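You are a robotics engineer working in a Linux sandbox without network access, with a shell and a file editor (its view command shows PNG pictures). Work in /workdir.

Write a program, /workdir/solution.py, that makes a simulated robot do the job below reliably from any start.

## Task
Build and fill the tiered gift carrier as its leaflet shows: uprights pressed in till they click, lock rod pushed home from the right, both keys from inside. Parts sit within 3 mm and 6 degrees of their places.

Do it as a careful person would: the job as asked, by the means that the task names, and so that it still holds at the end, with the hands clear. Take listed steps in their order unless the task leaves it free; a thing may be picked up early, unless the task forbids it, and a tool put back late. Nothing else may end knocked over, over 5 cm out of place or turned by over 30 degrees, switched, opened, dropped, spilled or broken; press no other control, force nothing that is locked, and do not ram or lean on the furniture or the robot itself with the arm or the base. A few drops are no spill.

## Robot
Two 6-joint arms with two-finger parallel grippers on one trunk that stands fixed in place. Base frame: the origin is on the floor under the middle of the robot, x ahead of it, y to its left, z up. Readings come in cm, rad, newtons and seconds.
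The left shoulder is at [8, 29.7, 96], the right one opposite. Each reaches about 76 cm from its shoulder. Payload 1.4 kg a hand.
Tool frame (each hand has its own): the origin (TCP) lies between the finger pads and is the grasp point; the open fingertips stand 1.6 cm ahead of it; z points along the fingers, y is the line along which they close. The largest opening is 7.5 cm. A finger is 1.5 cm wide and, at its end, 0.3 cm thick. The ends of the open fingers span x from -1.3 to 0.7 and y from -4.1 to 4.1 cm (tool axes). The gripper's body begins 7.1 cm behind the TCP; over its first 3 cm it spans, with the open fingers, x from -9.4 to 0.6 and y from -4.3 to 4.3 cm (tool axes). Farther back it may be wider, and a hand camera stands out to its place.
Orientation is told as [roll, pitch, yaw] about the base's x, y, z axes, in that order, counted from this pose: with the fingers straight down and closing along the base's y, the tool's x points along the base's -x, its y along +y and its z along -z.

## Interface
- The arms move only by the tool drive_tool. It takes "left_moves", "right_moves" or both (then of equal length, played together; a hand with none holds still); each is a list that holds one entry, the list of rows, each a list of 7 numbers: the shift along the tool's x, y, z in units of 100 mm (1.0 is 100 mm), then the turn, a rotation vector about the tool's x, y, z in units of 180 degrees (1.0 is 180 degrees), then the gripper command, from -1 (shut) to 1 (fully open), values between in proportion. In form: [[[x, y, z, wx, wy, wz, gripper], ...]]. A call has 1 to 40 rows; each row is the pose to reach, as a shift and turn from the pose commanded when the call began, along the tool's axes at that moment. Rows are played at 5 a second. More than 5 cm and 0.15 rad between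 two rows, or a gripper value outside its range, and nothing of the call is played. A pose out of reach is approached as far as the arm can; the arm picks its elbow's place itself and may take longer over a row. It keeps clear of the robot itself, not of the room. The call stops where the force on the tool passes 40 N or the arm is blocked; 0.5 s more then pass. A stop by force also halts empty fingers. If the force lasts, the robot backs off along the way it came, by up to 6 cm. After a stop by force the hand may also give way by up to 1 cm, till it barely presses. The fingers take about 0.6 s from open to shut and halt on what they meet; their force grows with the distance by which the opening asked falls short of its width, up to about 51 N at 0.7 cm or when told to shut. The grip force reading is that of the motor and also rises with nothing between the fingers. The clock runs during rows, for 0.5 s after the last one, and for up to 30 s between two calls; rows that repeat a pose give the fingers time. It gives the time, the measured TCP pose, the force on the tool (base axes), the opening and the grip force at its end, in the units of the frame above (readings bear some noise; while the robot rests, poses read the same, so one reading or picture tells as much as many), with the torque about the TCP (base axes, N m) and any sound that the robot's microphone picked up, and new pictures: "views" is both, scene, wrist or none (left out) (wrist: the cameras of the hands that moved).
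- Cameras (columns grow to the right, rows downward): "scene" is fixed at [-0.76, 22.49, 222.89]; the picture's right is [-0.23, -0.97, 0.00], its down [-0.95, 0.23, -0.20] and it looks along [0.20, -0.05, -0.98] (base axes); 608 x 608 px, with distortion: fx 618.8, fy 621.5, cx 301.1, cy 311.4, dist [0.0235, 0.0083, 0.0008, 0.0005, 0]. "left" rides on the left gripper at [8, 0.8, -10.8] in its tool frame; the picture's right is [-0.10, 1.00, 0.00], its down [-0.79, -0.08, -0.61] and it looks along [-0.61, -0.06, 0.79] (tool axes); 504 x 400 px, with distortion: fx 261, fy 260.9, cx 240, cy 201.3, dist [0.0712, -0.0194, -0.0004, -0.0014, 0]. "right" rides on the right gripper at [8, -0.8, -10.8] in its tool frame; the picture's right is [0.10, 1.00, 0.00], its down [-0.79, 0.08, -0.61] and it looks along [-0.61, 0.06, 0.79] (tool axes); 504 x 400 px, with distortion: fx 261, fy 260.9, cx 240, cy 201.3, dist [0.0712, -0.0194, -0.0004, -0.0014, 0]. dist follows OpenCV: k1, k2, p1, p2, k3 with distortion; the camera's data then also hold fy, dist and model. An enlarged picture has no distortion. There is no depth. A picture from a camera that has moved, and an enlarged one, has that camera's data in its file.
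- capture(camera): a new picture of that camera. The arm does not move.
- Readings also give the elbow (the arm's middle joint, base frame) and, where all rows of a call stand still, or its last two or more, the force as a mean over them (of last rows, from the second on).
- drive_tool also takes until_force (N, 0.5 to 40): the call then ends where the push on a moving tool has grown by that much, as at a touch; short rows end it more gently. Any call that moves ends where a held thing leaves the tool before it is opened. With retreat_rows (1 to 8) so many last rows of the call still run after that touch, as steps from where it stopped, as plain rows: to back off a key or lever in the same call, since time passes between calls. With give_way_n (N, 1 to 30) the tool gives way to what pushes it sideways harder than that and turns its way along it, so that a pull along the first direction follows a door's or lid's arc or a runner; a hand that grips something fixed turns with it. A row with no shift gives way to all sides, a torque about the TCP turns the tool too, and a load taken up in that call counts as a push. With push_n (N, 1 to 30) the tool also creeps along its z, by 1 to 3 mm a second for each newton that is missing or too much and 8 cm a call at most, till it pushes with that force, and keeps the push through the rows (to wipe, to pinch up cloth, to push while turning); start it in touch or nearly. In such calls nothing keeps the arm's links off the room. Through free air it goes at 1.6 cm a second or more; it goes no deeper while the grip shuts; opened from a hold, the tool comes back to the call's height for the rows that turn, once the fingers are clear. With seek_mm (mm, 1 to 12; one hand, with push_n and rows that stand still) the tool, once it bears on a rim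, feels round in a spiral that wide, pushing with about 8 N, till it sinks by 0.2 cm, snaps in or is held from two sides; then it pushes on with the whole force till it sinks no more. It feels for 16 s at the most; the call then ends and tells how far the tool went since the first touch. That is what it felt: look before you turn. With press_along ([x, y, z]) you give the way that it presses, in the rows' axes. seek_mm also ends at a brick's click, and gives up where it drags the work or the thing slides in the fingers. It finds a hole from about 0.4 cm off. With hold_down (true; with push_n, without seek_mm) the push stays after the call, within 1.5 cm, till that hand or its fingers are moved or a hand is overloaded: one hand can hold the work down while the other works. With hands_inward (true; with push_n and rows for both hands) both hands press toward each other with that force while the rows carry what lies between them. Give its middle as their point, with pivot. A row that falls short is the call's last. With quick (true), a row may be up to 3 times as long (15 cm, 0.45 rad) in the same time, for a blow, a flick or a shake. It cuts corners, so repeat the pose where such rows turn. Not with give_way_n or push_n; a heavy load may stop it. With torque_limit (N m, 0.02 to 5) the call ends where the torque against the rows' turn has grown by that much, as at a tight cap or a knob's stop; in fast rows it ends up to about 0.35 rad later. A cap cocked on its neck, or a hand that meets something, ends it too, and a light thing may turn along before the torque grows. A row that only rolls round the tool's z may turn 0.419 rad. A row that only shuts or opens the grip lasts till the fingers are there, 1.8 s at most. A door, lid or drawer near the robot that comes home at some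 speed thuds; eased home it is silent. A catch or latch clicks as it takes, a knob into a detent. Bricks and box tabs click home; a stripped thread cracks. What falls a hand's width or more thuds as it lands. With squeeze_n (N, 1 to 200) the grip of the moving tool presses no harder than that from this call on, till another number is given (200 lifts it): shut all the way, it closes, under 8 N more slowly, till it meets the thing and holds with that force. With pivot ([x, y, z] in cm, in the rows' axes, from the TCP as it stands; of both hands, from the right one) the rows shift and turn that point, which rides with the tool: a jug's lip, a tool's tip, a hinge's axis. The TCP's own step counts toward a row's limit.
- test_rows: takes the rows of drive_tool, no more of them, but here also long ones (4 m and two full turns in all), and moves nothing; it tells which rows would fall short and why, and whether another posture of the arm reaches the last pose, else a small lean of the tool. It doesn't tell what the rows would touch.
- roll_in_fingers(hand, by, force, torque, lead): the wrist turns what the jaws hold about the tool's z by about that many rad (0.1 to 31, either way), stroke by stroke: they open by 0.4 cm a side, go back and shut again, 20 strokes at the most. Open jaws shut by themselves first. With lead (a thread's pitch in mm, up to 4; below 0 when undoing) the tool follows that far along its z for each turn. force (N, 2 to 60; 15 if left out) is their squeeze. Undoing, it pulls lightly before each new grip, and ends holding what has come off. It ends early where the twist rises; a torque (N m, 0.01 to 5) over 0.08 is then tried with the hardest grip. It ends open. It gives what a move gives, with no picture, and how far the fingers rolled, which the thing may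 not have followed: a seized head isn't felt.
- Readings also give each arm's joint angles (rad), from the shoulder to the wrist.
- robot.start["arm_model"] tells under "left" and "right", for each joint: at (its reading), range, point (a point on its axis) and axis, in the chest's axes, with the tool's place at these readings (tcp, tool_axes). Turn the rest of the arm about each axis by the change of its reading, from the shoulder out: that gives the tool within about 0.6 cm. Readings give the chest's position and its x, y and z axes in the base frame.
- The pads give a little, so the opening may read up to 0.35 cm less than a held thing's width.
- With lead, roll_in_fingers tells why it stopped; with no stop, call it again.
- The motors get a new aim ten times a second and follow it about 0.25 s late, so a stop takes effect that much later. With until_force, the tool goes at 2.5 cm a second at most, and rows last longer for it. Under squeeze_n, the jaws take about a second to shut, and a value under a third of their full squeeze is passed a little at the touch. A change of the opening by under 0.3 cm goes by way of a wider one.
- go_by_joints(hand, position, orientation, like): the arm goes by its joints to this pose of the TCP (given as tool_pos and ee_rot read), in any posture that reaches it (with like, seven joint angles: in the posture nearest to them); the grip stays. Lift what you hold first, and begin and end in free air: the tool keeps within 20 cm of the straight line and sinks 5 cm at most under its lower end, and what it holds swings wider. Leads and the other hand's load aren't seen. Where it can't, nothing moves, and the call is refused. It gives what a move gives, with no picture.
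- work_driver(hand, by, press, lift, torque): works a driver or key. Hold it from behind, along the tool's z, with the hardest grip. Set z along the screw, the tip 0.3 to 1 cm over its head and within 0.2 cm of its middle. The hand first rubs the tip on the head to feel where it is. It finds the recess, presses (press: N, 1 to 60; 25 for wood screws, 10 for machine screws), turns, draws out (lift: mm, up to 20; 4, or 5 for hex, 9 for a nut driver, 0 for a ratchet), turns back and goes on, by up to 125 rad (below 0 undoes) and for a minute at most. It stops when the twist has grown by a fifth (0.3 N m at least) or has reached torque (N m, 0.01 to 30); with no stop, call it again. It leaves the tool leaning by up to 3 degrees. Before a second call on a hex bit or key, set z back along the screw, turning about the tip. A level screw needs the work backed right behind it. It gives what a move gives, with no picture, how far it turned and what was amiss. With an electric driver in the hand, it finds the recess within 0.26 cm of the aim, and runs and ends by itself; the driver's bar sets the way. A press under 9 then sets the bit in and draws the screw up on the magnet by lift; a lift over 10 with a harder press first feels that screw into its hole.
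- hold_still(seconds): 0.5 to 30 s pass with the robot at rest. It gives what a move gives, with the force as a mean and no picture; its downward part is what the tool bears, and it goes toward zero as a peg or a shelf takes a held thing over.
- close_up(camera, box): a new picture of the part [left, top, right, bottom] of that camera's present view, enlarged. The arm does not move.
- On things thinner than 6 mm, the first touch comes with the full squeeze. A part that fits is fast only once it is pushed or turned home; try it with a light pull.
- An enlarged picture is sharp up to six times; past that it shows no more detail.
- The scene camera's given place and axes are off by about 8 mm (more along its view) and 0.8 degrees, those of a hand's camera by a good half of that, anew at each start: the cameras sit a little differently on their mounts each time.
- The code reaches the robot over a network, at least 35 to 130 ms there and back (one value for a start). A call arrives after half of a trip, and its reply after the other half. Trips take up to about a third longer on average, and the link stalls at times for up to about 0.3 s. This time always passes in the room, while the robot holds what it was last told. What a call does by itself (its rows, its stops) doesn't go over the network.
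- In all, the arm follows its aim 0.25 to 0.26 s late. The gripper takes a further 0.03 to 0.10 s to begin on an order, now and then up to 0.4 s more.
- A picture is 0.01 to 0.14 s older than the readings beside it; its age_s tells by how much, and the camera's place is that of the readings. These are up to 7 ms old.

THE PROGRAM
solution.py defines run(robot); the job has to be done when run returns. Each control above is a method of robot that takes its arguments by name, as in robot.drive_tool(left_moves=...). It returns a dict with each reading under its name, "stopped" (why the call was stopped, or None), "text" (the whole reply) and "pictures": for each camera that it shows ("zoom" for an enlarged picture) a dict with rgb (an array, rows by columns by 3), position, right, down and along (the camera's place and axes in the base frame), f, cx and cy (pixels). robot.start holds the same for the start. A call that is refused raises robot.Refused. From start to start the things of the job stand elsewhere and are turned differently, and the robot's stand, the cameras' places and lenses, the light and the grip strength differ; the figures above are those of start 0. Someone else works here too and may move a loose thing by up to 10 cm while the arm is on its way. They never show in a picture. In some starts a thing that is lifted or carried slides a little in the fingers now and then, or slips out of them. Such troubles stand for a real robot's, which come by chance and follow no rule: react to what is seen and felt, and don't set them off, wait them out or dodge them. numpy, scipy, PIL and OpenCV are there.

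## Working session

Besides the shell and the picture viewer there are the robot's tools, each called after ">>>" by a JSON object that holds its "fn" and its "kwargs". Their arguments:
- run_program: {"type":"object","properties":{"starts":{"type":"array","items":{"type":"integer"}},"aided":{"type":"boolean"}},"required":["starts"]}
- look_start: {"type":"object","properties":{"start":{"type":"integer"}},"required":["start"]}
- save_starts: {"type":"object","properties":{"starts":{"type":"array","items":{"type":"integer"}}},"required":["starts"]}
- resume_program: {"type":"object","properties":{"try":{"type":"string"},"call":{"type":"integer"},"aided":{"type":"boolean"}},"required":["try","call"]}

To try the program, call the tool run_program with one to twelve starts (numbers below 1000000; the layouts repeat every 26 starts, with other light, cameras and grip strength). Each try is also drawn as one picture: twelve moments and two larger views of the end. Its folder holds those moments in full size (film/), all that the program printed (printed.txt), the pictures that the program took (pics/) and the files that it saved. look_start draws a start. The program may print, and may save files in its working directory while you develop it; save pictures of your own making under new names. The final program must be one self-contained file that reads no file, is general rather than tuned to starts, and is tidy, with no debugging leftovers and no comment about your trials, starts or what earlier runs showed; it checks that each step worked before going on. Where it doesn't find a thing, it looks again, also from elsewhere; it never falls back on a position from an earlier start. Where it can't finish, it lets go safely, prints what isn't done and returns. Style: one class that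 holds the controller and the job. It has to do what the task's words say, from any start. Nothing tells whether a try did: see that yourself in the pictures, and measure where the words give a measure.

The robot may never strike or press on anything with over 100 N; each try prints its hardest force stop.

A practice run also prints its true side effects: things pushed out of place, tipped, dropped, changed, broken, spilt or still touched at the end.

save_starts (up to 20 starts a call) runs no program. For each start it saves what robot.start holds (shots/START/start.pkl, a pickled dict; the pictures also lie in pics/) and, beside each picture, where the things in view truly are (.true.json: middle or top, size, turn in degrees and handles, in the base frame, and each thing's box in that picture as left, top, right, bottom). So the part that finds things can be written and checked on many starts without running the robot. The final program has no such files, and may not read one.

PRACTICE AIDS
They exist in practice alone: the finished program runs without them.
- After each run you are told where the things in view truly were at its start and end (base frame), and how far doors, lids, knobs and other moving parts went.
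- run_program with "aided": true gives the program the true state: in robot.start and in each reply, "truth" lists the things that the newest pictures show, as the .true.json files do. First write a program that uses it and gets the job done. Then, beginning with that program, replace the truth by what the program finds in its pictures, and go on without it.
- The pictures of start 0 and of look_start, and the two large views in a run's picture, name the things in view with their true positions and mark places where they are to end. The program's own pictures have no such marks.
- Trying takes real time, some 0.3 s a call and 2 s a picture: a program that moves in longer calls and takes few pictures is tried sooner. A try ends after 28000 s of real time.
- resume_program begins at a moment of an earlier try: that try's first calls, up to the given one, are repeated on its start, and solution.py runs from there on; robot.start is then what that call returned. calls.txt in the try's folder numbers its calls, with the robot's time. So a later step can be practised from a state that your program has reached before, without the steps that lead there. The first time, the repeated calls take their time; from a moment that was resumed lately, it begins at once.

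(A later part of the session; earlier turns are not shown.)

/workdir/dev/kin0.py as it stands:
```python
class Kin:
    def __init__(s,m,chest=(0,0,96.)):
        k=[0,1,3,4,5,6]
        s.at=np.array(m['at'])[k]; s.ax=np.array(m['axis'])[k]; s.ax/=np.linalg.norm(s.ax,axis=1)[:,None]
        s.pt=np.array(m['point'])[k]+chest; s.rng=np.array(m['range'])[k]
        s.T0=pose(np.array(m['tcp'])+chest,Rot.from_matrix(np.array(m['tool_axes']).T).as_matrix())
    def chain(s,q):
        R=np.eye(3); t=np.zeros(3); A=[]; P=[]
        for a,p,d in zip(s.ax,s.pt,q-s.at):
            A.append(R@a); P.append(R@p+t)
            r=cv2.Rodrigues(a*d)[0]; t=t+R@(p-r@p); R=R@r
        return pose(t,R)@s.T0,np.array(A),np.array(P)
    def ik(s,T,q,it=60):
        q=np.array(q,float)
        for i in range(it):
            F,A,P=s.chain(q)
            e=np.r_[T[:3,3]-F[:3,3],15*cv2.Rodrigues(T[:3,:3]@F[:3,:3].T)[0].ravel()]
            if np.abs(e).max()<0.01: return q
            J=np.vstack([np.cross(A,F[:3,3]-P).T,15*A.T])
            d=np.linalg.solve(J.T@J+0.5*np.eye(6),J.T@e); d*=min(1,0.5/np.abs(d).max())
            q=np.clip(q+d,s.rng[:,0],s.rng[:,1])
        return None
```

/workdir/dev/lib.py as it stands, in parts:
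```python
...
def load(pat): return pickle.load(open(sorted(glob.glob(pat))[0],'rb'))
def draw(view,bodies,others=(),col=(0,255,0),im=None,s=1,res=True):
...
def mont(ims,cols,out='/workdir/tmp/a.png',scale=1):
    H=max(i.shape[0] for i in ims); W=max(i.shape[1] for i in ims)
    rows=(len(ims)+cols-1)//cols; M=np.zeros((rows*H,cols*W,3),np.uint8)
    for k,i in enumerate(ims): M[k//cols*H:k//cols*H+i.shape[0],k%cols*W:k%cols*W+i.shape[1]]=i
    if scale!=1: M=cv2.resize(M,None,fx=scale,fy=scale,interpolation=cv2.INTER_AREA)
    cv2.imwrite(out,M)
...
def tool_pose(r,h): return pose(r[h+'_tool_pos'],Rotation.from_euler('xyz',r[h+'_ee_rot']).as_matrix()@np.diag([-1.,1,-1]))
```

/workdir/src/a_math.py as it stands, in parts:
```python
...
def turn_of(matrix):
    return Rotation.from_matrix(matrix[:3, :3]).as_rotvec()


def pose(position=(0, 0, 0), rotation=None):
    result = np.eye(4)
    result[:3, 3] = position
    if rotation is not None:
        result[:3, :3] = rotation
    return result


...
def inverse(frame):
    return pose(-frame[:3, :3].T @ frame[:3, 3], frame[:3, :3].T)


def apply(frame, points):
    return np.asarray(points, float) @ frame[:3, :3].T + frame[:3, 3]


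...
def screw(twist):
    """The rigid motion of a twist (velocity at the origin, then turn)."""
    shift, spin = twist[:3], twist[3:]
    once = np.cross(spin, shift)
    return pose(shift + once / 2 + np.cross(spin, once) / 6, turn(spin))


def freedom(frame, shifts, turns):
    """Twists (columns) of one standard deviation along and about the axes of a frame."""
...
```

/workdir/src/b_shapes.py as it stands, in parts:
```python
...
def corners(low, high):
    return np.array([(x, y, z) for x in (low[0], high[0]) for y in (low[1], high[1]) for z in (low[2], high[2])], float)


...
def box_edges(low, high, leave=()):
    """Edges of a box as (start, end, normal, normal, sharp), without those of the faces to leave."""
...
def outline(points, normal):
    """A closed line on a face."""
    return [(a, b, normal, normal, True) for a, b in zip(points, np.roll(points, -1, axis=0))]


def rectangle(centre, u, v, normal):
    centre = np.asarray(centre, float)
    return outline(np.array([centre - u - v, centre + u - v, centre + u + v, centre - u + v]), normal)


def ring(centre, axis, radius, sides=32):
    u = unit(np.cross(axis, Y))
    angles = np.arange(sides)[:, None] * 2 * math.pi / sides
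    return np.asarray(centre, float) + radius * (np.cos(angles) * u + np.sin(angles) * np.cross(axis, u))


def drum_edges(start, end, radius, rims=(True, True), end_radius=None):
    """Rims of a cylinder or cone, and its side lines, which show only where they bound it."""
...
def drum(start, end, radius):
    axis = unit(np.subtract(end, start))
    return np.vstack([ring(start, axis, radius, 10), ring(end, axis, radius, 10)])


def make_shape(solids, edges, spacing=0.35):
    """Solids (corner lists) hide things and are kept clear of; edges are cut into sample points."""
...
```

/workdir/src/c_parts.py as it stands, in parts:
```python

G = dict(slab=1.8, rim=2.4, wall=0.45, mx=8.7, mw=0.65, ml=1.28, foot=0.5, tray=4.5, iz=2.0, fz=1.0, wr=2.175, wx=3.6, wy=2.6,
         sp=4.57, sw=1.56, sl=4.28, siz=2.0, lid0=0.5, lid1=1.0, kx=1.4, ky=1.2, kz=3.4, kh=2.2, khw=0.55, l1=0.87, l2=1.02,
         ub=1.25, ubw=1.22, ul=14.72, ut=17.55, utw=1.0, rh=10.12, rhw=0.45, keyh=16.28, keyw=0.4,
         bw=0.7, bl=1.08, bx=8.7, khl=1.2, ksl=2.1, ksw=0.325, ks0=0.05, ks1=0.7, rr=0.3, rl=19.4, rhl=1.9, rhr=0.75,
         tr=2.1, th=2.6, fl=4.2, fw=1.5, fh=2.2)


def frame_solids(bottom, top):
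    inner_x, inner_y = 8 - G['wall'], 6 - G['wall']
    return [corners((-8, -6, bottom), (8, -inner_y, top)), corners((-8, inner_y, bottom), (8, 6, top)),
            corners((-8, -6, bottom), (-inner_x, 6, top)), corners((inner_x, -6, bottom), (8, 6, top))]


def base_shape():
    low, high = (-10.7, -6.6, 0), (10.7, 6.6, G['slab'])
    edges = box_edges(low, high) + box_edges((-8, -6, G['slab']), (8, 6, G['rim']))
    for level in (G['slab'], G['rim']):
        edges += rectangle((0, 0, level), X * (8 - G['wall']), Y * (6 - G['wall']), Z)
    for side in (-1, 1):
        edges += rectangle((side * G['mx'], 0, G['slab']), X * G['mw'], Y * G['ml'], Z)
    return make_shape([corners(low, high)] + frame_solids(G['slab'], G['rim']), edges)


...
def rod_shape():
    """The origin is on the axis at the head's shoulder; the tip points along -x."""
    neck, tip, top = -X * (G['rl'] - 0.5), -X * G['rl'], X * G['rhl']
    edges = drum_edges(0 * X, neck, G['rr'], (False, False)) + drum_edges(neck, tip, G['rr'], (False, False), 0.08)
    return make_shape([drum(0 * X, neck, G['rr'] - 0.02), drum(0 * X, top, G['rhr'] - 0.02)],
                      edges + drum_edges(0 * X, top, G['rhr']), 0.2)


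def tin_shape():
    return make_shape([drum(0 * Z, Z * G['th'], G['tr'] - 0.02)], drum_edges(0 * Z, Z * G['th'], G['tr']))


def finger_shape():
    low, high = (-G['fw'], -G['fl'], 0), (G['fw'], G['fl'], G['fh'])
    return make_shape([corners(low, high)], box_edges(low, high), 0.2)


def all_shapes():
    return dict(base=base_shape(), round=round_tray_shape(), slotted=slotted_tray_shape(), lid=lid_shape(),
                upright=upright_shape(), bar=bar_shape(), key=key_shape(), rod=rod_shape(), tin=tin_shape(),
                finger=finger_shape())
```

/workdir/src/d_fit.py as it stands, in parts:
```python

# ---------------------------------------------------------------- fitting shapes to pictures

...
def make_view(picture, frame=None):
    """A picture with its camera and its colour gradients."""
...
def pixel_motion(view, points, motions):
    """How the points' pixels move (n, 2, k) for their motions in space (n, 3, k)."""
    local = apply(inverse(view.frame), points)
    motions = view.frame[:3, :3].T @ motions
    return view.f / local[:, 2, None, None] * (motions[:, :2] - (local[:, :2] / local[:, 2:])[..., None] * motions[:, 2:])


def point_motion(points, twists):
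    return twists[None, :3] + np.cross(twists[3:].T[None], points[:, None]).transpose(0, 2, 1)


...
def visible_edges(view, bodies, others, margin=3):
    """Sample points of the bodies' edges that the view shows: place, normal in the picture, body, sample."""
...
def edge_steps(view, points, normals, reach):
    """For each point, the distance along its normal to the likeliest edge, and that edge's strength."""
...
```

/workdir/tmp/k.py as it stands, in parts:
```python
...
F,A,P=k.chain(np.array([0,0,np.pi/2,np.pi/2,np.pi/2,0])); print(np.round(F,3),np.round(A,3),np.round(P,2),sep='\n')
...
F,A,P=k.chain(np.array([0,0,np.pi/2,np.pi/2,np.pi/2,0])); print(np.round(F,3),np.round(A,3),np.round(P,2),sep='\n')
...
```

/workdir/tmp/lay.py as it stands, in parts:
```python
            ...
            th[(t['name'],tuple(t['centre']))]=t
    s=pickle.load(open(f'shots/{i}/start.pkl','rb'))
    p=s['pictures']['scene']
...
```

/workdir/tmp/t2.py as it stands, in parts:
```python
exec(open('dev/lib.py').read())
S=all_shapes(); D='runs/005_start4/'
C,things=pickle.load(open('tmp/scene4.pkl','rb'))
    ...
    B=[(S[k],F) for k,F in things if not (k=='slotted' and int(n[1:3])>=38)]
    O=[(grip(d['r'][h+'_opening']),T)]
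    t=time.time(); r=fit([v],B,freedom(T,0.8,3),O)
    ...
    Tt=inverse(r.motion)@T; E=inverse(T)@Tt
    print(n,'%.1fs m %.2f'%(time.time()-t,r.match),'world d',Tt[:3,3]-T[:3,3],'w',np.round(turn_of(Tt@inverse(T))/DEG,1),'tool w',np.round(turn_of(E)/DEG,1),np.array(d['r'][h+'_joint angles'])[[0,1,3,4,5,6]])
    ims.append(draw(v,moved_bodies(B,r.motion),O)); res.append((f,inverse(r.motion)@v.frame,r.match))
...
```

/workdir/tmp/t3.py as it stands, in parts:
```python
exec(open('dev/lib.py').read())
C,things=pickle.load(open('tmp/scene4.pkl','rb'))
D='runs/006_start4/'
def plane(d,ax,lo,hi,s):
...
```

View /workdir/tmp/a.png

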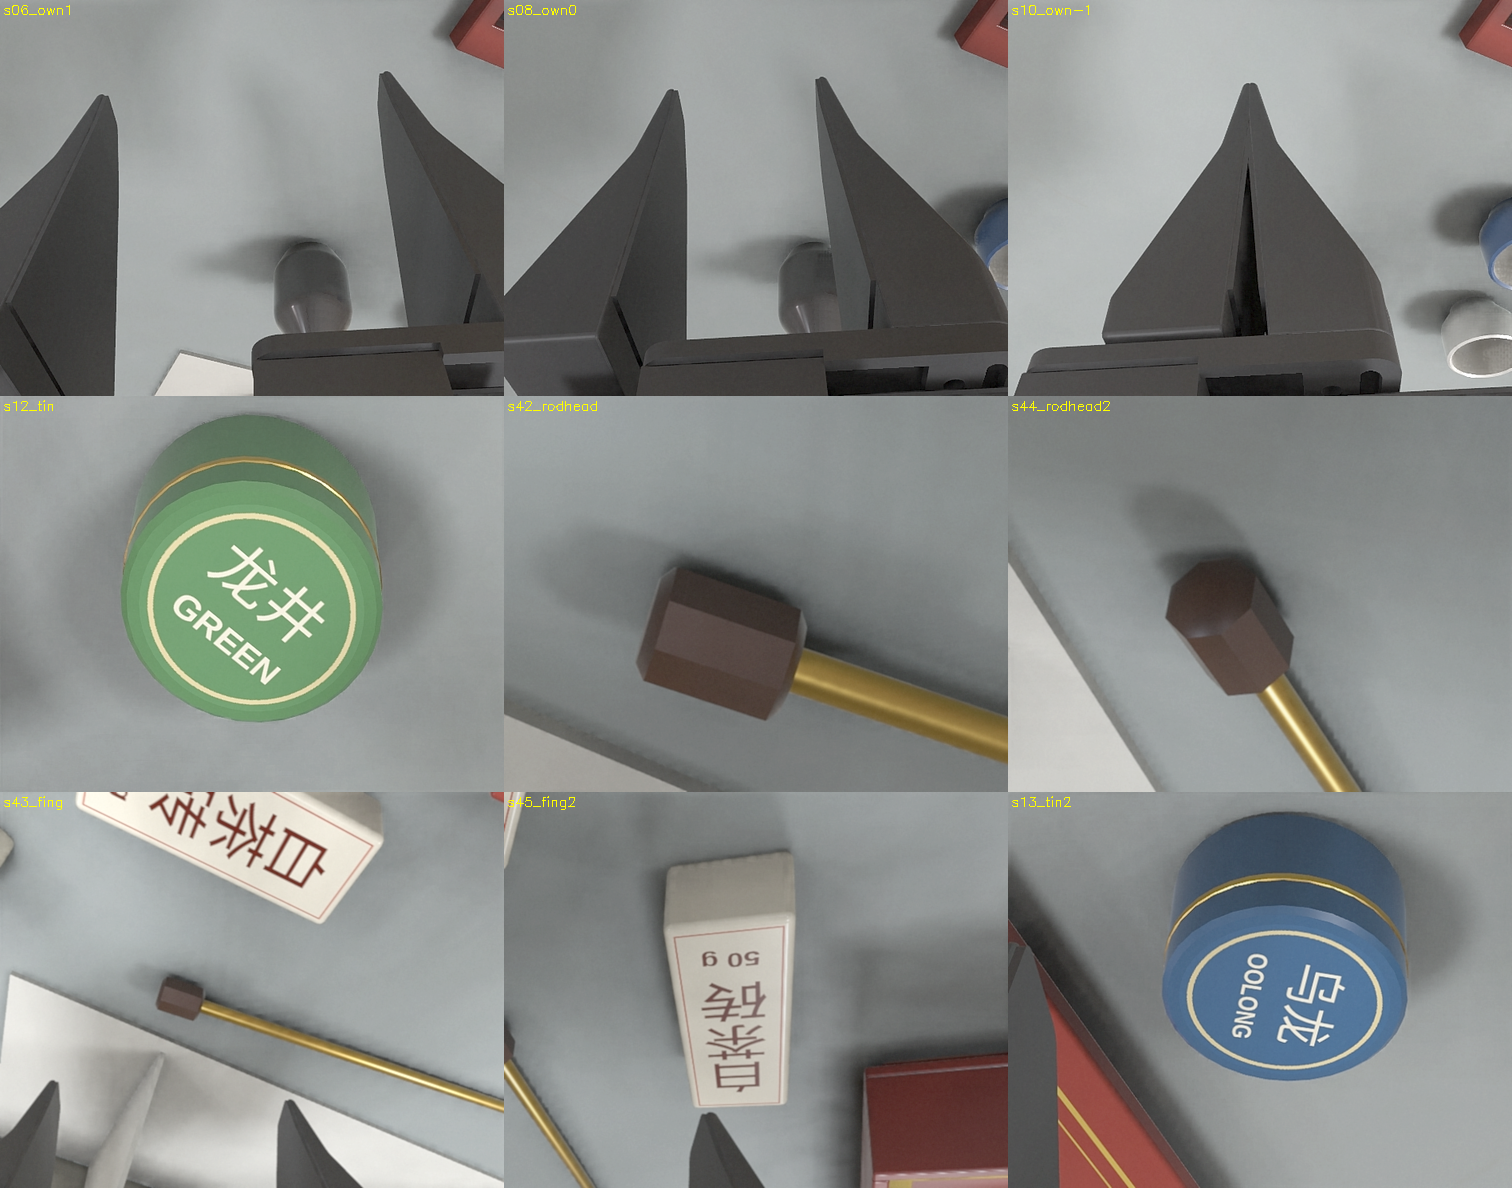

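```bash
cd /workdir; python3 - <<'EOF'
s=open('src/c_parts.py').read()
s=s.replace("tr=2.1, th=2.6, fl=4.2, fw=1.5, fh=2.2)","""tr=2.07, th=2.4, tb=0.1, tr1=1.58, tr2=1.68, tz1=1.6, tz2=1.75, fl=4.15, fw=1.45, fh=2.15, fb=0.07, fx1=1.27, fx2=1.33, fy1=3.95, fy2=4.01,
         rh0=0.15, bz0=0.0, tx=8.0, ty=6.0, lx=8.0, ly=6.0, uw=1.8, ut2=0.6, kw=0.7, kht=1.6,
         t0=0.23, t1=0.66, z1=-1.0, t2=2.45, z2=-4.7, xo=0.65, xi=0.7, xi2=5.2, yi0=0.0, yi2=0.1, ztip=1.57)""")
s=s.replace("low, high = (-10.7, -6.6, 0), (10.7, 6.6, G['slab'])","low, high = (-10.7, -6.6, G['bz0']), (10.7, 6.6, G['slab'])")
s=s.replace("""    edges = drum_edges(0 * X, neck, G['rr'], (False, False)) + drum_edges(neck, tip, G['rr'], (False, False), 0.08)
    return make_shape([drum(0 * X, neck, G['rr'] - 0.02), drum(0 * X, top, G['rhr'] - 0.02)],
                      edges + drum_edges(0 * X, top, G['rhr']), 0.2)""","""    edges = drum_edges(0 * X, neck, G['rr'], (False, False)) + drum_edges(neck, tip, G['rr'], (False, False), 0.08)
    edges += drum_edges(X * G['rh0'], top, G['rhr'])
    return make_shape([drum(0 * X, neck, G['rr'] - 0.02), drum(X * G['rh0'], top, G['rhr'] - 0.02)], edges, 0.2)""")
s=s.replace("rl=19.4, rhl=1.9","rl=19.4, rhl=1.75")
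s=s.replace("""    return make_shape([drum(0 * Z, Z * G['th'], G['tr'] - 0.02)], drum_edges(0 * Z, Z * G['th'], G['tr']))""",
"""    edges = drum_edges(Z * G['tb'], Z * G['th'], G['tr'])
    edges += outline(ring(Z * 2.6, Z, G['tr1']), Z) + outline(ring(Z * 2.6, Z, G['tr2']), Z)
    return make_shape([drum(0 * Z, Z * G['th'], G['tr'] - 0.02)], edges)""")
s=s.replace("""    low, high = (-G['fw'], -G['fl'], 0), (G['fw'], G['fl'], G['fh'])
    return make_shape([corners(low, high)], box_edges(low, high), 0.2)""","""    low, high = (-G['fw'], -G['fl'], G['fb']), (G['fw'], G['fl'], G['fh'])
    edges = box_edges(low, high) + rectangle(Z * 2.2, X * G['fx1'], Y * G['fy1'], Z)
    return make_shape([corners(low, high)], edges, 0.2)


def jaw_shape(side):
    \"\"\"One finger of a gripper in the tool frame, with its pad at y = 0.\"\"\"
    def placed(points):
        return np.array(points, float) * (1, side, 1)

    back = placed([(G['xo'], G['t0'], G['ztip']), (G['xo'], G['t1'], G['z1']), (G['xo'], G['t2'], G['z2'])])
    slope = placed([(G['xo'], G['yi0'], G['ztip']), (-G['xi'], G['yi0'], G['ztip']), (-G['xi2'], G['yi2'], -3.6)])
    tip = placed([(G['xo'], 0.03, 1.6), (G['xo'], G['t0'] - 0.03, 1.6)])
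    edges = [(a, b, X, X, True) for a, b in ((back[0], back[1]), (back[1], back[2]), (tip[0], tip[1]))]
    edges += [(a, b, -side * Y, -side * Y, True) for a, b in zip(slope, slope[1:])]
    point = [(x, y, 1.58) for x in (-0.66, 0.62) for y in (0.02, 0.2)]
    knee = [(x, y, -1.0) for x in (-2.8, 0.62) for y in (0.08, 0.62)]
    root = [(x, y, z) for x, z in ((-6.4, -4.7), (0.62, -4.7)) for y in (0.15, 2.4)]
    solids = [placed(point + knee), placed(knee + root), placed(corners((-9.4, 0.2, -6.2), (0.62, 2.6, -4.75)))]
    return make_shape(solids, edges, 0.12)


def palm_shape():
    return make_shape([corners((-9.4, -4.4, -8.8), (0.7, 4.4, -6.1))], [])""")
s=s.replace("finger=finger_shape())","finger=finger_shape(), jaw1=jaw_shape(1), jaw0=jaw_shape(-1), palm=palm_shape())")
open('src/c_parts.py','w').write(s)
EOF
cat >> dev/lib.py <<'EOF'
def hand_bodies(S,T,op): return [(S['jaw1'],T@pose(Y*op/2)),(S['jaw0'],T@pose(-Y*op/2)),(S['palm'],T)]
EOF
cat > tmp/t4.py <<'EOF'
exec(open('dev/lib.py').read())
S=all_shapes()
C,things=pickle.load(open('tmp/scene4.pkl','rb'))
groups={}
for D in ('runs/005_start4/','runs/006_start4/'):
  for f in sorted(glob.glob(D+'s*.pkl')):
    d=load(f); h=d['cam']; n=f.split('/')[-1][:-4]
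    if any(a in n for a in ('lo_','uplo','grip','own','_g_','_gt_')): continue
    idx=[i for i,(k,F) in enumerate(things) if not (k=='slotted' and '005' in D and int(n[1:3])>=38)]
    if h=='scene':
        groups.setdefault('scene',dict(C=C,views=[],idx=idx,h=h))['views'].append(f); continue
    T=tool_pose(d['r'],h); key=(D,h,d['r']['time'])
    if key not in groups:
        v=make_view(d['pic']); B=[(S[things[i][0]],things[i][1]) for i in idx]
        r=fit([v],B,freedom(T,0.8,2),hand_bodies(S,T,7.5))
        if r is None or r.match<0.55: print('skip',n,r and r.match); continue
        groups[key]=dict(C=inverse(r.motion)@v.frame,views=[],idx=idx,h=h,mount=inverse(T)@v.frame,T=T,q=np.array(d['r'][h+'_joint angles'])[[0,1,3,4,5,6]],name=n)
    groups[key]['views'].append(f)
groups=list(groups.values())
for g in groups: g['V']=[make_view(load(f)['pic'],g['C']) for f in g['views']]
keys=[k for k in G if k not in 't0 t1 z1 t2 z2 xo xi xi2 yi0 yi2 ztip tx ty lx ly uw ut2 kw kht tz1 tz2'.split()]
G0=dict(G); nG=len(keys); nT=len(things); n=nG+3*nT+6*len(groups)
init=[F.copy() for k,F in things]; off=np.zeros((nT,3))
for it,reach in enumerate([3,3,3,2,2,2,1.5,1.5]):
    S=all_shapes(); dS={}
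    for j,k in enumerate(keys):
        G[k]+=1e-4; S2=all_shapes(); G[k]-=1e-4
        for m in S:
            if S2[m].points.shape==S[m].points.shape:
                dd=(S2[m].points-S[m].points)/1e-4
                if np.abs(dd).max(initial=0)>1e-6: dS.setdefault(m,[]).append((j,dd))
    H=np.zeros((n,n)); b=np.zeros(n); tot=[]
    for gi,g in enumerate(groups):
        B=[(S[things[i][0]],things[i][1]) for i in g['idx']]
        O=[] if g['h']=='scene' else hand_bodies(S,g['C']@inverse(g['mount']),7.5)
        for v in g['V']:
            v.frame=g['C']; P,nm,own,si=visible_edges(v,B,O)
            if len(P)==0: continue
            st,tr=edge_steps(v,P,nm,reach); w=tr/(1+(st/(0.6*reach))**2)**2
            Jp=(pixel_motion(v,P,np.broadcast_to(np.eye(3),(len(P),3,3)))*nm[...,None]).sum(1)
            J=np.zeros((len(P),n)); c=nG+3*nT+6*gi
            J[:,c:c+6]=-(Jp[:,:,None]*point_motion(P,freedom(g['C'],1,1))).sum(1)
            for o in np.unique(own):
                m=own==o; ti=g['idx'][o]; k,F=things[ti]
                J[m,nG+3*ti:nG+3*ti+3]=(Jp[m][:,:,None]*point_motion(P[m],freedom(pose(F[:3,3]),(1,1,0),(0,0,1)))).sum(1)
                for j,dd in dS.get(k,[]): J[m,j]=(Jp[m]*(dd[si[m]]@F[:3,:3].T)).sum(1)
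            u=np.flatnonzero(np.abs(J).sum(0)); Ju=J[:,u]
            H[np.ix_(u,u)]+=Ju.T@(Ju*w[:,None]); b[u]+=Ju.T@(w*st); tot.append((tr*(np.abs(st)<1)).mean())
    pr=np.r_[np.full(nG,1/0.2**2),np.tile([1/.03**2,1/.03**2,1/.3**2],nT),np.full(6*len(groups),1.)]
    cur=np.r_[[G[k]-G0[k] for k in keys],off.ravel(),np.zeros(6*len(groups))]
    Hi=np.linalg.inv(H+np.diag(pr)); d=Hi@(b-pr*cur)
    for j,k in enumerate(keys): G[k]+=d[j]
    for ti,(k,F) in enumerate(things):
        e=d[nG+3*ti:nG+3*ti+3]; off[ti]+=e; things[ti]=(k,screw(freedom(pose(F[:3,3]),(1,1,0),(0,0,1))@e)@F)
    for gi,g in enumerate(groups): c=nG+3*nT+6*gi; g['C']=screw(freedom(g['C'],1,1)@d[c:c+6])@g['C']
    print(it,np.mean(tot))
print(', '.join('%s=%.3f(%.3f)'%(k,G[k],Hi[j,j]**.5) for j,k in enumerate(keys)))
for g in groups: del g['V']
pickle.dump((groups,things,dict(G)),open('tmp/ba4.pkl','wb'))
EOF
time python3 tmp/t4.py
```

```text
0 0.6984928614584814
1 0.760310671841844
2 0.774695818095243
3 0.7973762451284506
4 0.8010127560563381
5 0.7996248862986385
6 0.8024842274636784
7 0.7995120058278726
slab=1.826(0.003), rim=2.401(0.003), wall=0.452(0.001), mx=8.734(0.004), mw=0.610(0.004), ml=1.266(0.005), foot=0.633(0.006), tray=4.482(0.004), iz=1.786(0.005), fz=1.000(0.200), wr=2.189(0.002), wx=3.611(0.002), wy=2.610(0.003), sp=4.619(0.002), sw=1.581(0.002), sl=4.300(0.003), siz=1.776(0.005), lid0=0.654(0.006), lid1=1.164(0.004), kx=1.395(0.004), ky=1.176(0.003), kz=3.388(0.006), kh=2.273(0.009), khw=0.505(0.006), l1=0.875(0.002), l2=1.056(0.002), ub=1.261(0.009), ubw=1.214(0.004), ul=14.775(0.008), ut=17.620(0.010), utw=0.988(0.002), rh=10.139(0.011), rhw=0.425(0.005), keyh=16.363(0.009), keyw=0.379(0.004), bw=0.665(0.004), bl=1.048(0.005), bx=8.718(0.004), khl=1.148(0.004), ksl=2.069(0.007),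 ksw=0.305(0.002), ks0=0.024(0.007), ks1=0.623(0.006), rr=0.289(0.001), rl=19.490(0.039), rhl=1.979(0.031), rhr=0.751(0.003), tr=2.100(0.003), th=2.522(0.006), tb=0.162(0.011), tr1=1.578(0.003), tr2=1.700(0.003), fl=4.175(0.004), fw=1.493(0.002), fh=2.113(0.006), fb=-0.014(0.008), fx1=1.321(0.003), fx2=1.330(0.200), fy1=4.008(0.005), fy2=4.010(0.200), rh0=0.294(0.031), bz0=0.293(0.005)
real	1m29.708s
user	1m44.711s
sys	0m1.041s
```

```bash
cd /workdir; cat > tmp/t5.py <<'EOF'
exec(open('dev/lib.py').read())
from scipy.optimize import least_squares
Rot=Rotation; exec(open('dev/kin0.py').read())
groups,things,GG=pickle.load(open('tmp/ba4.pkl','rb'))
s=pickle.load(open('shots/4/start.pkl','rb'))
for h in ('left','right'):
    K=Kin(s['arm_model'][h]); gs=[g for g in groups if g['h']==h and ('cal' in g['name'] or 'base' in g['name'])]
    print(h,len(gs), turn_of(gs[0]['mount'])/DEG, gs[0]['mount'][:3,3])
    def torque(q):
        F,A,P=K.chain(q); ms=[(1.2,(P[1]+P[2])/2,2),(.9,(P[2]+P[3])/2,3),(.45,(P[3]+P[4])/2,4),(.35,P[5],5),(.8,apply(F,(-4,0,-9)),6)]
        return np.array([sum(m*np.cross(c-P[j],-Z*0.0981)@A[j] for m,c,k in ms if k>j) for j in range(6)])
    for g in gs: g['tau']=torque(g['q'])
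    def res(x,mode):
        out=[]
        for g in gs:
            dq=x[:6]*DEG+('c' in mode)*x[6:12]*DEG*g['tau']+('b' in mode)*x[24:30]*DEG*np.tanh(g['tau']/0.05)+('s' in mode)*(x[30:36]*np.sin(g['q'])+x[36:42]*np.cos(g['q']))*DEG
            T=K.chain(g['q']+dq)[0]@inverse(K.chain(g['q'])[0])@g['T']
            W=screw(np.r_[x[12:15],x[15:18]*DEG]*('w' in mode))
            Cc=W@T@g['mount']@screw(np.r_[x[18:21],x[21:24]*DEG])
            A=Cc@inverse(g['mount']); B=g['C']@inverse(g['mount'])
            out.append(np.r_[A[:3,3]-B[:3,3],turn_of(A@inverse(B))/DEG])
        return np.array(out)
    sig=np.r_[[2]*6,[1]*6,[.1]*3,[.1]*3,[.4]*3,[.5]*3,[1]*6,[1]*12]
    for mode in ('','w','wc','wb','wcb','wcs'):
        r=least_squares(lambda x:np.r_[(res(x,mode)/[.05,.05,.05,.15,.15,.15]).ravel(),x/sig],np.zeros(42))
        e=res(r.x,mode); print('%4s'%mode,'rms',e.std(0),'off',np.round(r.x[:6],1),'c',np.round(r.x[6:12],2),'b',np.round(r.x[24:30],2),'m',np.round(r.x[18:24],2))
    if h=='left': print(np.c_[e,[g['tau'] for g in gs]][::2])
EOF
python3 tmp/t5.py
```

```text
left 21 [-28.387 -31.333  91.765] [  7.925   0.735 -10.788]
     rms [0.057 0.075 0.173 0.24  0.214 0.154] off [-0.3 -0.2  0.7 -0.6 -1.  -2.8] c [ 0. -0. -0. -0. -0. -0.] b [0. 0. 0. 0. 0. 0.] m [ 0.15  0.13 -0.98 -0.37  0.22  0.33]
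   w rms [0.059 0.074 0.085 0.153 0.138 0.114] off [-0.6  0.4  0.4 -0.7 -1.3 -2.8] c [ 0.  0. -0.  0.  0.  0.] b [0. 0. 0. 0. 0. 0.] m [ 0.19  0.09 -0.85 -0.23  0.12  0.27]
  wc rms [0.054 0.071 0.081 0.14  0.09  0.117] off [-0.6 -0.1  1.2 -0.7 -1.2 -2.8] c [ 0.    0.04 -0.18  0.71 -0.21  0.49] b [0. 0. 0. 0. 0. 0.] m [ 0.19  0.09 -0.87 -0.2   0.07  0.21]
  wb rms [0.052 0.073 0.088 0.172 0.098 0.096] off [-0.6  0.3  0.3 -0.9 -1.3 -2.8] c [ 0. -0.  0.  0. -0. -0.] b [-0.    0.08  0.08  0.19 -0.09  0.46] m [ 0.2   0.11 -0.89 -0.2   0.12  0.26]
 wcb rms [0.052 0.068 0.082 0.153 0.083 0.097] off [-0.6 -0.1  1.  -0.7 -1.2 -2.8] c [-0.    0.04 -0.19  0.64  0.12  0.03] b [-0.   -0.01  0.25  0.07 -0.1   0.51] m [ 0.19  0.08 -0.87 -0.2   0.08  0.22]
 wcs rms [0.055 0.067 0.073 0.143 0.082 0.103] off [-0.7  0.1  0.3 -0.5 -1.  -2.7] c [-0.    0.03 -0.11  0.76 -0.12  0.24] b [ 0.  0.  0. -0. -0. -0.] m [ 0.19  0.09 -0.89 -0.2   0.11  0.23]
[[ 0.005 -0.062 -0.008 -0.048  0.126 -0.112  0.    10.934  5.13   0.076  0.03  -0.   ]
 [-0.046 -0.058  0.161 -0.031  0.051  0.11   0.     8.029  4.676  0.56  -0.296 -0.   ]
 [-0.021  0.099 -0.114 -0.235  0.126  0.142  0.     8.561  4.918  0.48   0.351 -0.004]
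 [ 0.013 -0.05   0.099 -0.028  0.107  0.067  0.    10.262  5.749  0.758 -0.053 -0.013]
 [ 0.04   0.04   0.038 -0.103  0.175  0.028  0.     7.119  5.04   0.573  0.27  -0.014]
 [-0.061  0.093 -0.062  0.138  0.039  0.039  0.     6.72   5.489  0.419  0.101 -0.001]
 [ 0.074 -0.075  0.057 -0.019  0.092  0.004  0.     9.643  5.386  0.42  -0.223 -0.004]
 [-0.024 -0.038  0.06   0.063  0.074 -0.206  0.     3.338  5.379  0.365  0.351  0.002]
 [ 0.093  0.062  0.067 -0.079  0.105  0.014  0.     7.831  5.551  0.481 -0.241  0.011]
 [ 0.004  0.021 -0.094  0.09  -0.068 -0.085  0.    10.472  5.239  0.174  0.086 -0.004]
 [ 0.071 -0.046  0.058 -0.035  0.079 -0.06   0.     8.05   4.954  0.202 -0.389  0.012]]
right 21 [-30.646 -27.748  81.11 ] [  7.968  -0.867 -10.738]
     rms [0.092 0.075 0.065 0.205 0.176 0.11 ] off [ 0.2  0.2 -0.3  0.7  1.2  1. ] c [ 0.  0. -0.  0.  0. -0.] b [0. 0. 0. 0. 0. 0.] m [ 0.09 -0.19 -0.95 -0.49  0.3   0.3 ]
   w rms [0.083 0.067 0.045 0.172 0.179 0.1  ] off [0.  0.2 0.  0.5 1.1 1. ] c [-0. -0. -0. -0.  0.  0.] b [0. 0. 0. 0. 0. 0.] m [ 0.07 -0.18 -0.99 -0.48  0.34  0.29]
  wc rms [0.069 0.063 0.045 0.174 0.189 0.102] off [ 0.  -0.3  0.2  0.5  1.2  1. ] c [ 0.    0.04 -0.06  0.46 -0.02  0.03] b [0. 0. 0. 0. 0. 0.] m [ 0.07 -0.22 -0.96 -0.46  0.37  0.32]
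  wb rms [0.078 0.066 0.045 0.175 0.196 0.1  ] off [0.  0.1 0.  0.3 1.1 1. ] c [-0.  0.  0. -0. -0. -0.] b [ 0.    0.03  0.01  0.16 -0.02  0.01] m [ 0.07 -0.18 -1.   -0.48  0.34  0.29]
 wcb rms [0.07  0.064 0.045 0.173 0.187 0.102] off [ 0.  -0.3  0.2  0.6  1.2  1. ] c [-0.    0.04 -0.06  0.47 -0.08  0.01] b [-0.   -0.07  0.05 -0.04  0.01  0.03] m [ 0.07 -0.22 -0.96 -0.46  0.37  0.32]
 wcs rms [0.055 0.056 0.043 0.167 0.167 0.105] off [ 0.6  0.5 -0.9  1.3  1.2  0.9] c [-0.   -0.03  0.07  0.43  0.02  0.13] b [-0.  0. -0.  0. -0. -0.] m [ 0.07 -0.29 -0.86 -0.47  0.36  0.32]
```

```bash
cd /workdir; python3 - <<'EOF'
import re
s=open('src/c_parts.py').read()
i=s.index('G = dict('); j=s.index('def frame_solids')
s=s[:i]+"""G = dict(slab=1.8, rim=2.39, wall=0.45, mx=8.7, mw=0.615, ml=1.26, foot=0.62, tray=4.48, iz=1.79, wr=2.18, wx=3.6, wy=2.6,
         sp=4.6, sw=1.575, sl=4.285, siz=1.79, lid0=0.62, lid1=1.17, kx=1.39, ky=1.18, kz=3.38, kh=2.28, khw=0.5, l1=0.885, l2=1.065,
         ub=1.24, ubw=1.21, ul=14.72, ut=17.56, utw=0.99, rh=10.1, rhw=0.425, keyh=16.3, keyw=0.38,
         bw=0.665, bl=1.05, bx=8.7, khl=1.16, ksl=2.07, ksw=0.3, ks0=0.03, ks1=0.63, rr=0.29, rl=19.45, rhl=1.9, rhr=0.75,
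         tr=2.09, th=2.5, tb=0.15, tr1=1.575, tr2=1.695, fl=4.17, fw=1.485, fh=2.12, fb=0.02, fx1=1.32, fy1=4.0,
         rh0=0.15, bz0=0.27,
         t0=0.23, t1=0.66, z1=-1.0, t2=2.45, z2=-4.7, xo=0.65, xi=0.7, xi2=5.2, yi0=0.0, yi2=0.1, ztip=1.57)


"""+s[j:]
open('src/c_parts.py','w').write(s)
EOF
cat > tmp/t6.py <<'EOF'
exec(open('dev/lib.py').read())
D='runs/006_start4/'
obs=[]
for n in ('s06','s08','s10'):
    d=load(D+n+'*.pkl'); T=tool_pose(d['r'],'left'); v=make_view(d['pic']); v.frame=inverse(T)@v.frame
    obs.append((v,d['r']['left_opening'])); print(d['r']['left_opening'])
M0=obs[0][0].frame.copy(); M=M0@screw(np.r_[0.19,0.09,-0.87,np.array([-.2,.1,.23])*DEG])
keys='t0 t1 z1 t2 z2 xi xi2 yi0 yi2'.split(); G0=dict(G)
S=all_shapes()
v,op=obs[0]; v.frame=M
r=fit([v],hand_bodies(S,np.eye(4),op)[:2],freedom(np.eye(4),.3,0.1),hand_bodies(S,np.eye(4),op)[2:]); print('finger shift',r.motion[:3,3],r.match)
Mk=M.copy(); M=inverse(r.motion)@M
for reach in (5,4,3,3,2,2,1.5):
    S=dict(jaw1=jaw_shape(1),jaw0=jaw_shape(-1),palm=palm_shape()); dS=[]
    for k in keys:
        G[k]+=1e-4; dS.append([(jaw_shape(s).points-S[m].points)/1e-4 for s,m in((1,'jaw1'),(-1,'jaw0'))]); G[k]-=1e-4
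    H=0;b=0
    for v,op in obs:
        v.frame=M; B=hand_bodies(S,np.eye(4),op); P,nm,own,si=visible_edges(v,B[:2],B[2:])
        st,tr=edge_steps(v,P,nm,reach); w=tr/(1+(st/(0.6*reach))**2)**2
        Jp=(pixel_motion(v,P,np.broadcast_to(np.eye(3),(len(P),3,3)))*nm[...,None]).sum(1)
        J=np.c_[np.array([[Jp[i]@dd[own[i]][si[i]] for dd in dS] for i in range(len(P))]),-(Jp[:,:,None]*point_motion(P,freedom(np.eye(4),1,1))).sum(1)]
        H=H+J.T@(J*w[:,None]); b=b+J.T@(w*st)
    pr=np.r_[np.full(len(keys),1/.15**2),[1]*3,[1/.1**2]*3]; d=np.linalg.solve(H+np.diag(pr),b-pr*np.r_[[G[k]-G0[k] for k in keys],[0]*6])
    for j,k in enumerate(keys): G[k]+=d[j]
    M=screw(freedom(np.eye(4),1,1)@d[-6:])@M
print({k:round(G[k],3) for k in keys}); print('tool in kin-calibrated tool',(Mk@inverse(M))[:3,3],turn_of(Mk@inverse(M))/DEG)
S=all_shapes(); ims=[]
for v,op in obs:
    v.frame=M; B=hand_bodies(S,np.eye(4),op); ims.append(draw(v,B[:2],B[2:]))
mont(ims,3)
out=[]
for i in range(13):
    s=pickle.load(open(f'shots/{i}/start.pkl','rb'))
    for h in ('left','right'):
        p=dict(s['pictures'][h]); Kc=np.array([[p['f'],0,p['cx']],[0,p['fy'],p['cy']],[0,0,1]])
        K2=np.array([[520,0,252],[0,520,150],[0,0,1.]])
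        mx,my=cv2.initUndistortRectifyMap(Kc,np.array(p['dist']),None,K2,(504,396),cv2.CV_32FC1)
        p['rgb']=cv2.remap(p['rgb'],mx,my,cv2.INTER_CUBIC); p.update(f=520,cx=252,cy=150)
        v=make_view(p); v.frame=inverse(tool_pose(s,h))@v.frame; B=hand_bodies(S,np.eye(4),s[h+'_opening'])
        r=fit([v],B[:2],freedom(v.frame,(.4,.4,.6),.5),B[2:]); out.append(np.r_[r.values*[.4,.4,.6,.5,.5,.5],r.match])
out=np.array(out); print(np.round(out[:,:3].T,2)); print(out.mean(0),out.std(0),out[:,6].min())
EOF
python3 tmp/t6.py
```

```text
7.49
3.78
0.0
finger shift [ 0.046 -0.04  -0.229] 0.7354199335651526
{'t0': np.float64(0.201), 't1': np.float64(0.661), 'z1': np.float64(-1.05), 't2': np.float64(2.265), 'z2': np.float64(-4.779), 'xi': np.float64(0.794), 'xi2': np.float64(5.335), 'yi0': np.float64(-0.056), 'yi2': np.float64(0.191)}
tool in kin-calibrated tool [ 0.112 -0.025 -0.415] [0.091 0.004 0.449]
[[-0.47 -0.06 -0.02 -0.18  0.34 -0.15 -0.49 -0.33 -0.16 -0.17  0.18 -0.25 -0.08  0.48  0.13 -0.21  0.27 -0.05  0.32  0.48 -0.12  0.21 -0.12 -0.14 -0.05  0.08]
 [ 0.29  0.24  0.41  0.02  0.12  0.36  0.04  0.02  0.07  0.31  0.11  0.02  0.72 -0.02 -0.33  0.14  0.29  0.47  0.29 -0.73  0.07 -0.04  0.09 -0.01 -0.13  0.  ]
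 [ 0.12 -0.49  0.31 -0.85 -0.93 -1.56 -0.38  0.61  0.49  0.44 -0.69 -0.59 -0.66 -0.41 -0.37 -0.28 -0.21  0.49 -0.14 -0.26  0.23 -1.35  0.78  0.18 -0.48 -0.93]]
[-0.022  0.108 -0.266 -0.215 -0.117 -0.103  0.883] [0.255 0.267 0.591 0.156 0.182 0.239 0.04 ] 0.8009855737691274
```

View /workdir/tmp/a.png

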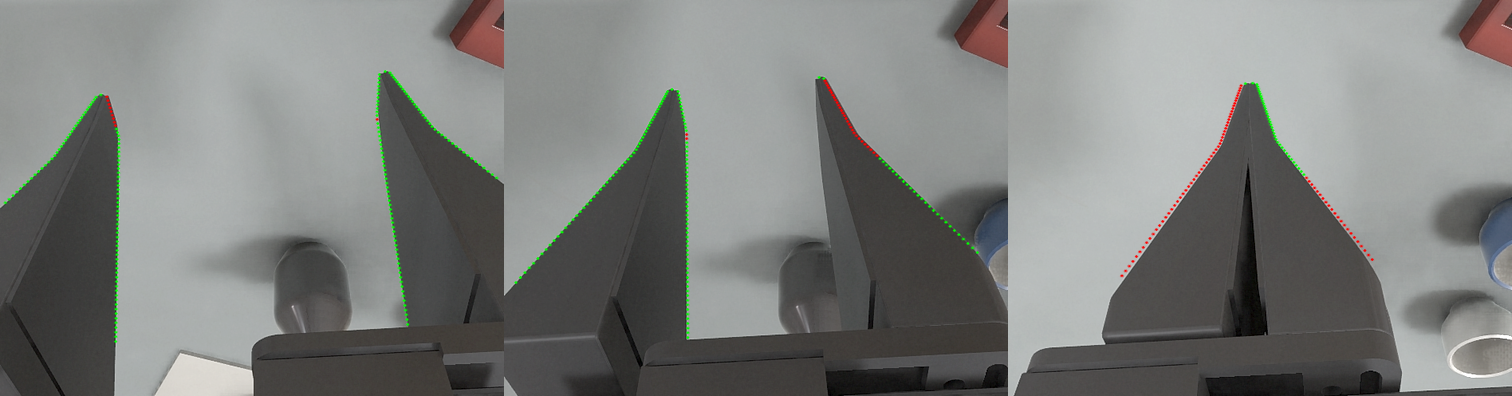

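```bash
cd /workdir; sed -i "s/for n in ('s06','s08','s10'):/for n in ('s06','s08','s07','s09'):/; s/^mont(ims,3)/mont(ims[:2],2)/; s/round(G\[k\],3) for/float(round(G[k],3)) for/" tmp/t6.py; python3 tmp/t6.py
```

```text
7.49
3.78
7.49
3.78
finger shift [ 0.046 -0.04  -0.229] 0.7354199335651526
{'t0': 0.299, 't1': 0.77, 'z1': -1.073, 't2': 2.298, 'z2': -4.763, 'xi': 0.604, 'xi2': 5.156, 'yi0': 0.002, 'yi2': 0.188}
tool in kin-calibrated tool [-0.079 -0.031 -0.137] [-0.012 -0.06   0.552]
[[-0.43 -0.06 -0.03 -0.2   0.33 -0.14 -0.51 -0.33 -0.2  -0.14  0.15 -0.23 -0.11  0.49  0.11 -0.23  0.28 -0.05  0.32  0.47 -0.16  0.21 -0.15 -0.14 -0.06  0.1 ]
 [ 0.23  0.22  0.35 -0.01  0.1   0.33  0.   -0.03  0.02  0.26  0.08 -0.02  0.7  -0.05 -0.38  0.11  0.25  0.43  0.24 -0.74  0.02 -0.08  0.05 -0.05 -0.17 -0.02]
 [ 0.49 -0.15  0.72 -0.52 -0.6  -1.26 -0.05  0.94  0.82  0.79 -0.35 -0.28 -0.36 -0.07 -0.03  0.06  0.11  0.84  0.19  0.11  0.56 -1.02  1.11  0.52 -0.11 -0.63]]
[-0.027  0.071  0.069 -0.242 -0.108 -0.14   0.913] [0.254 0.265 0.602 0.14  0.192 0.264 0.046] 0.8216495570013311
```

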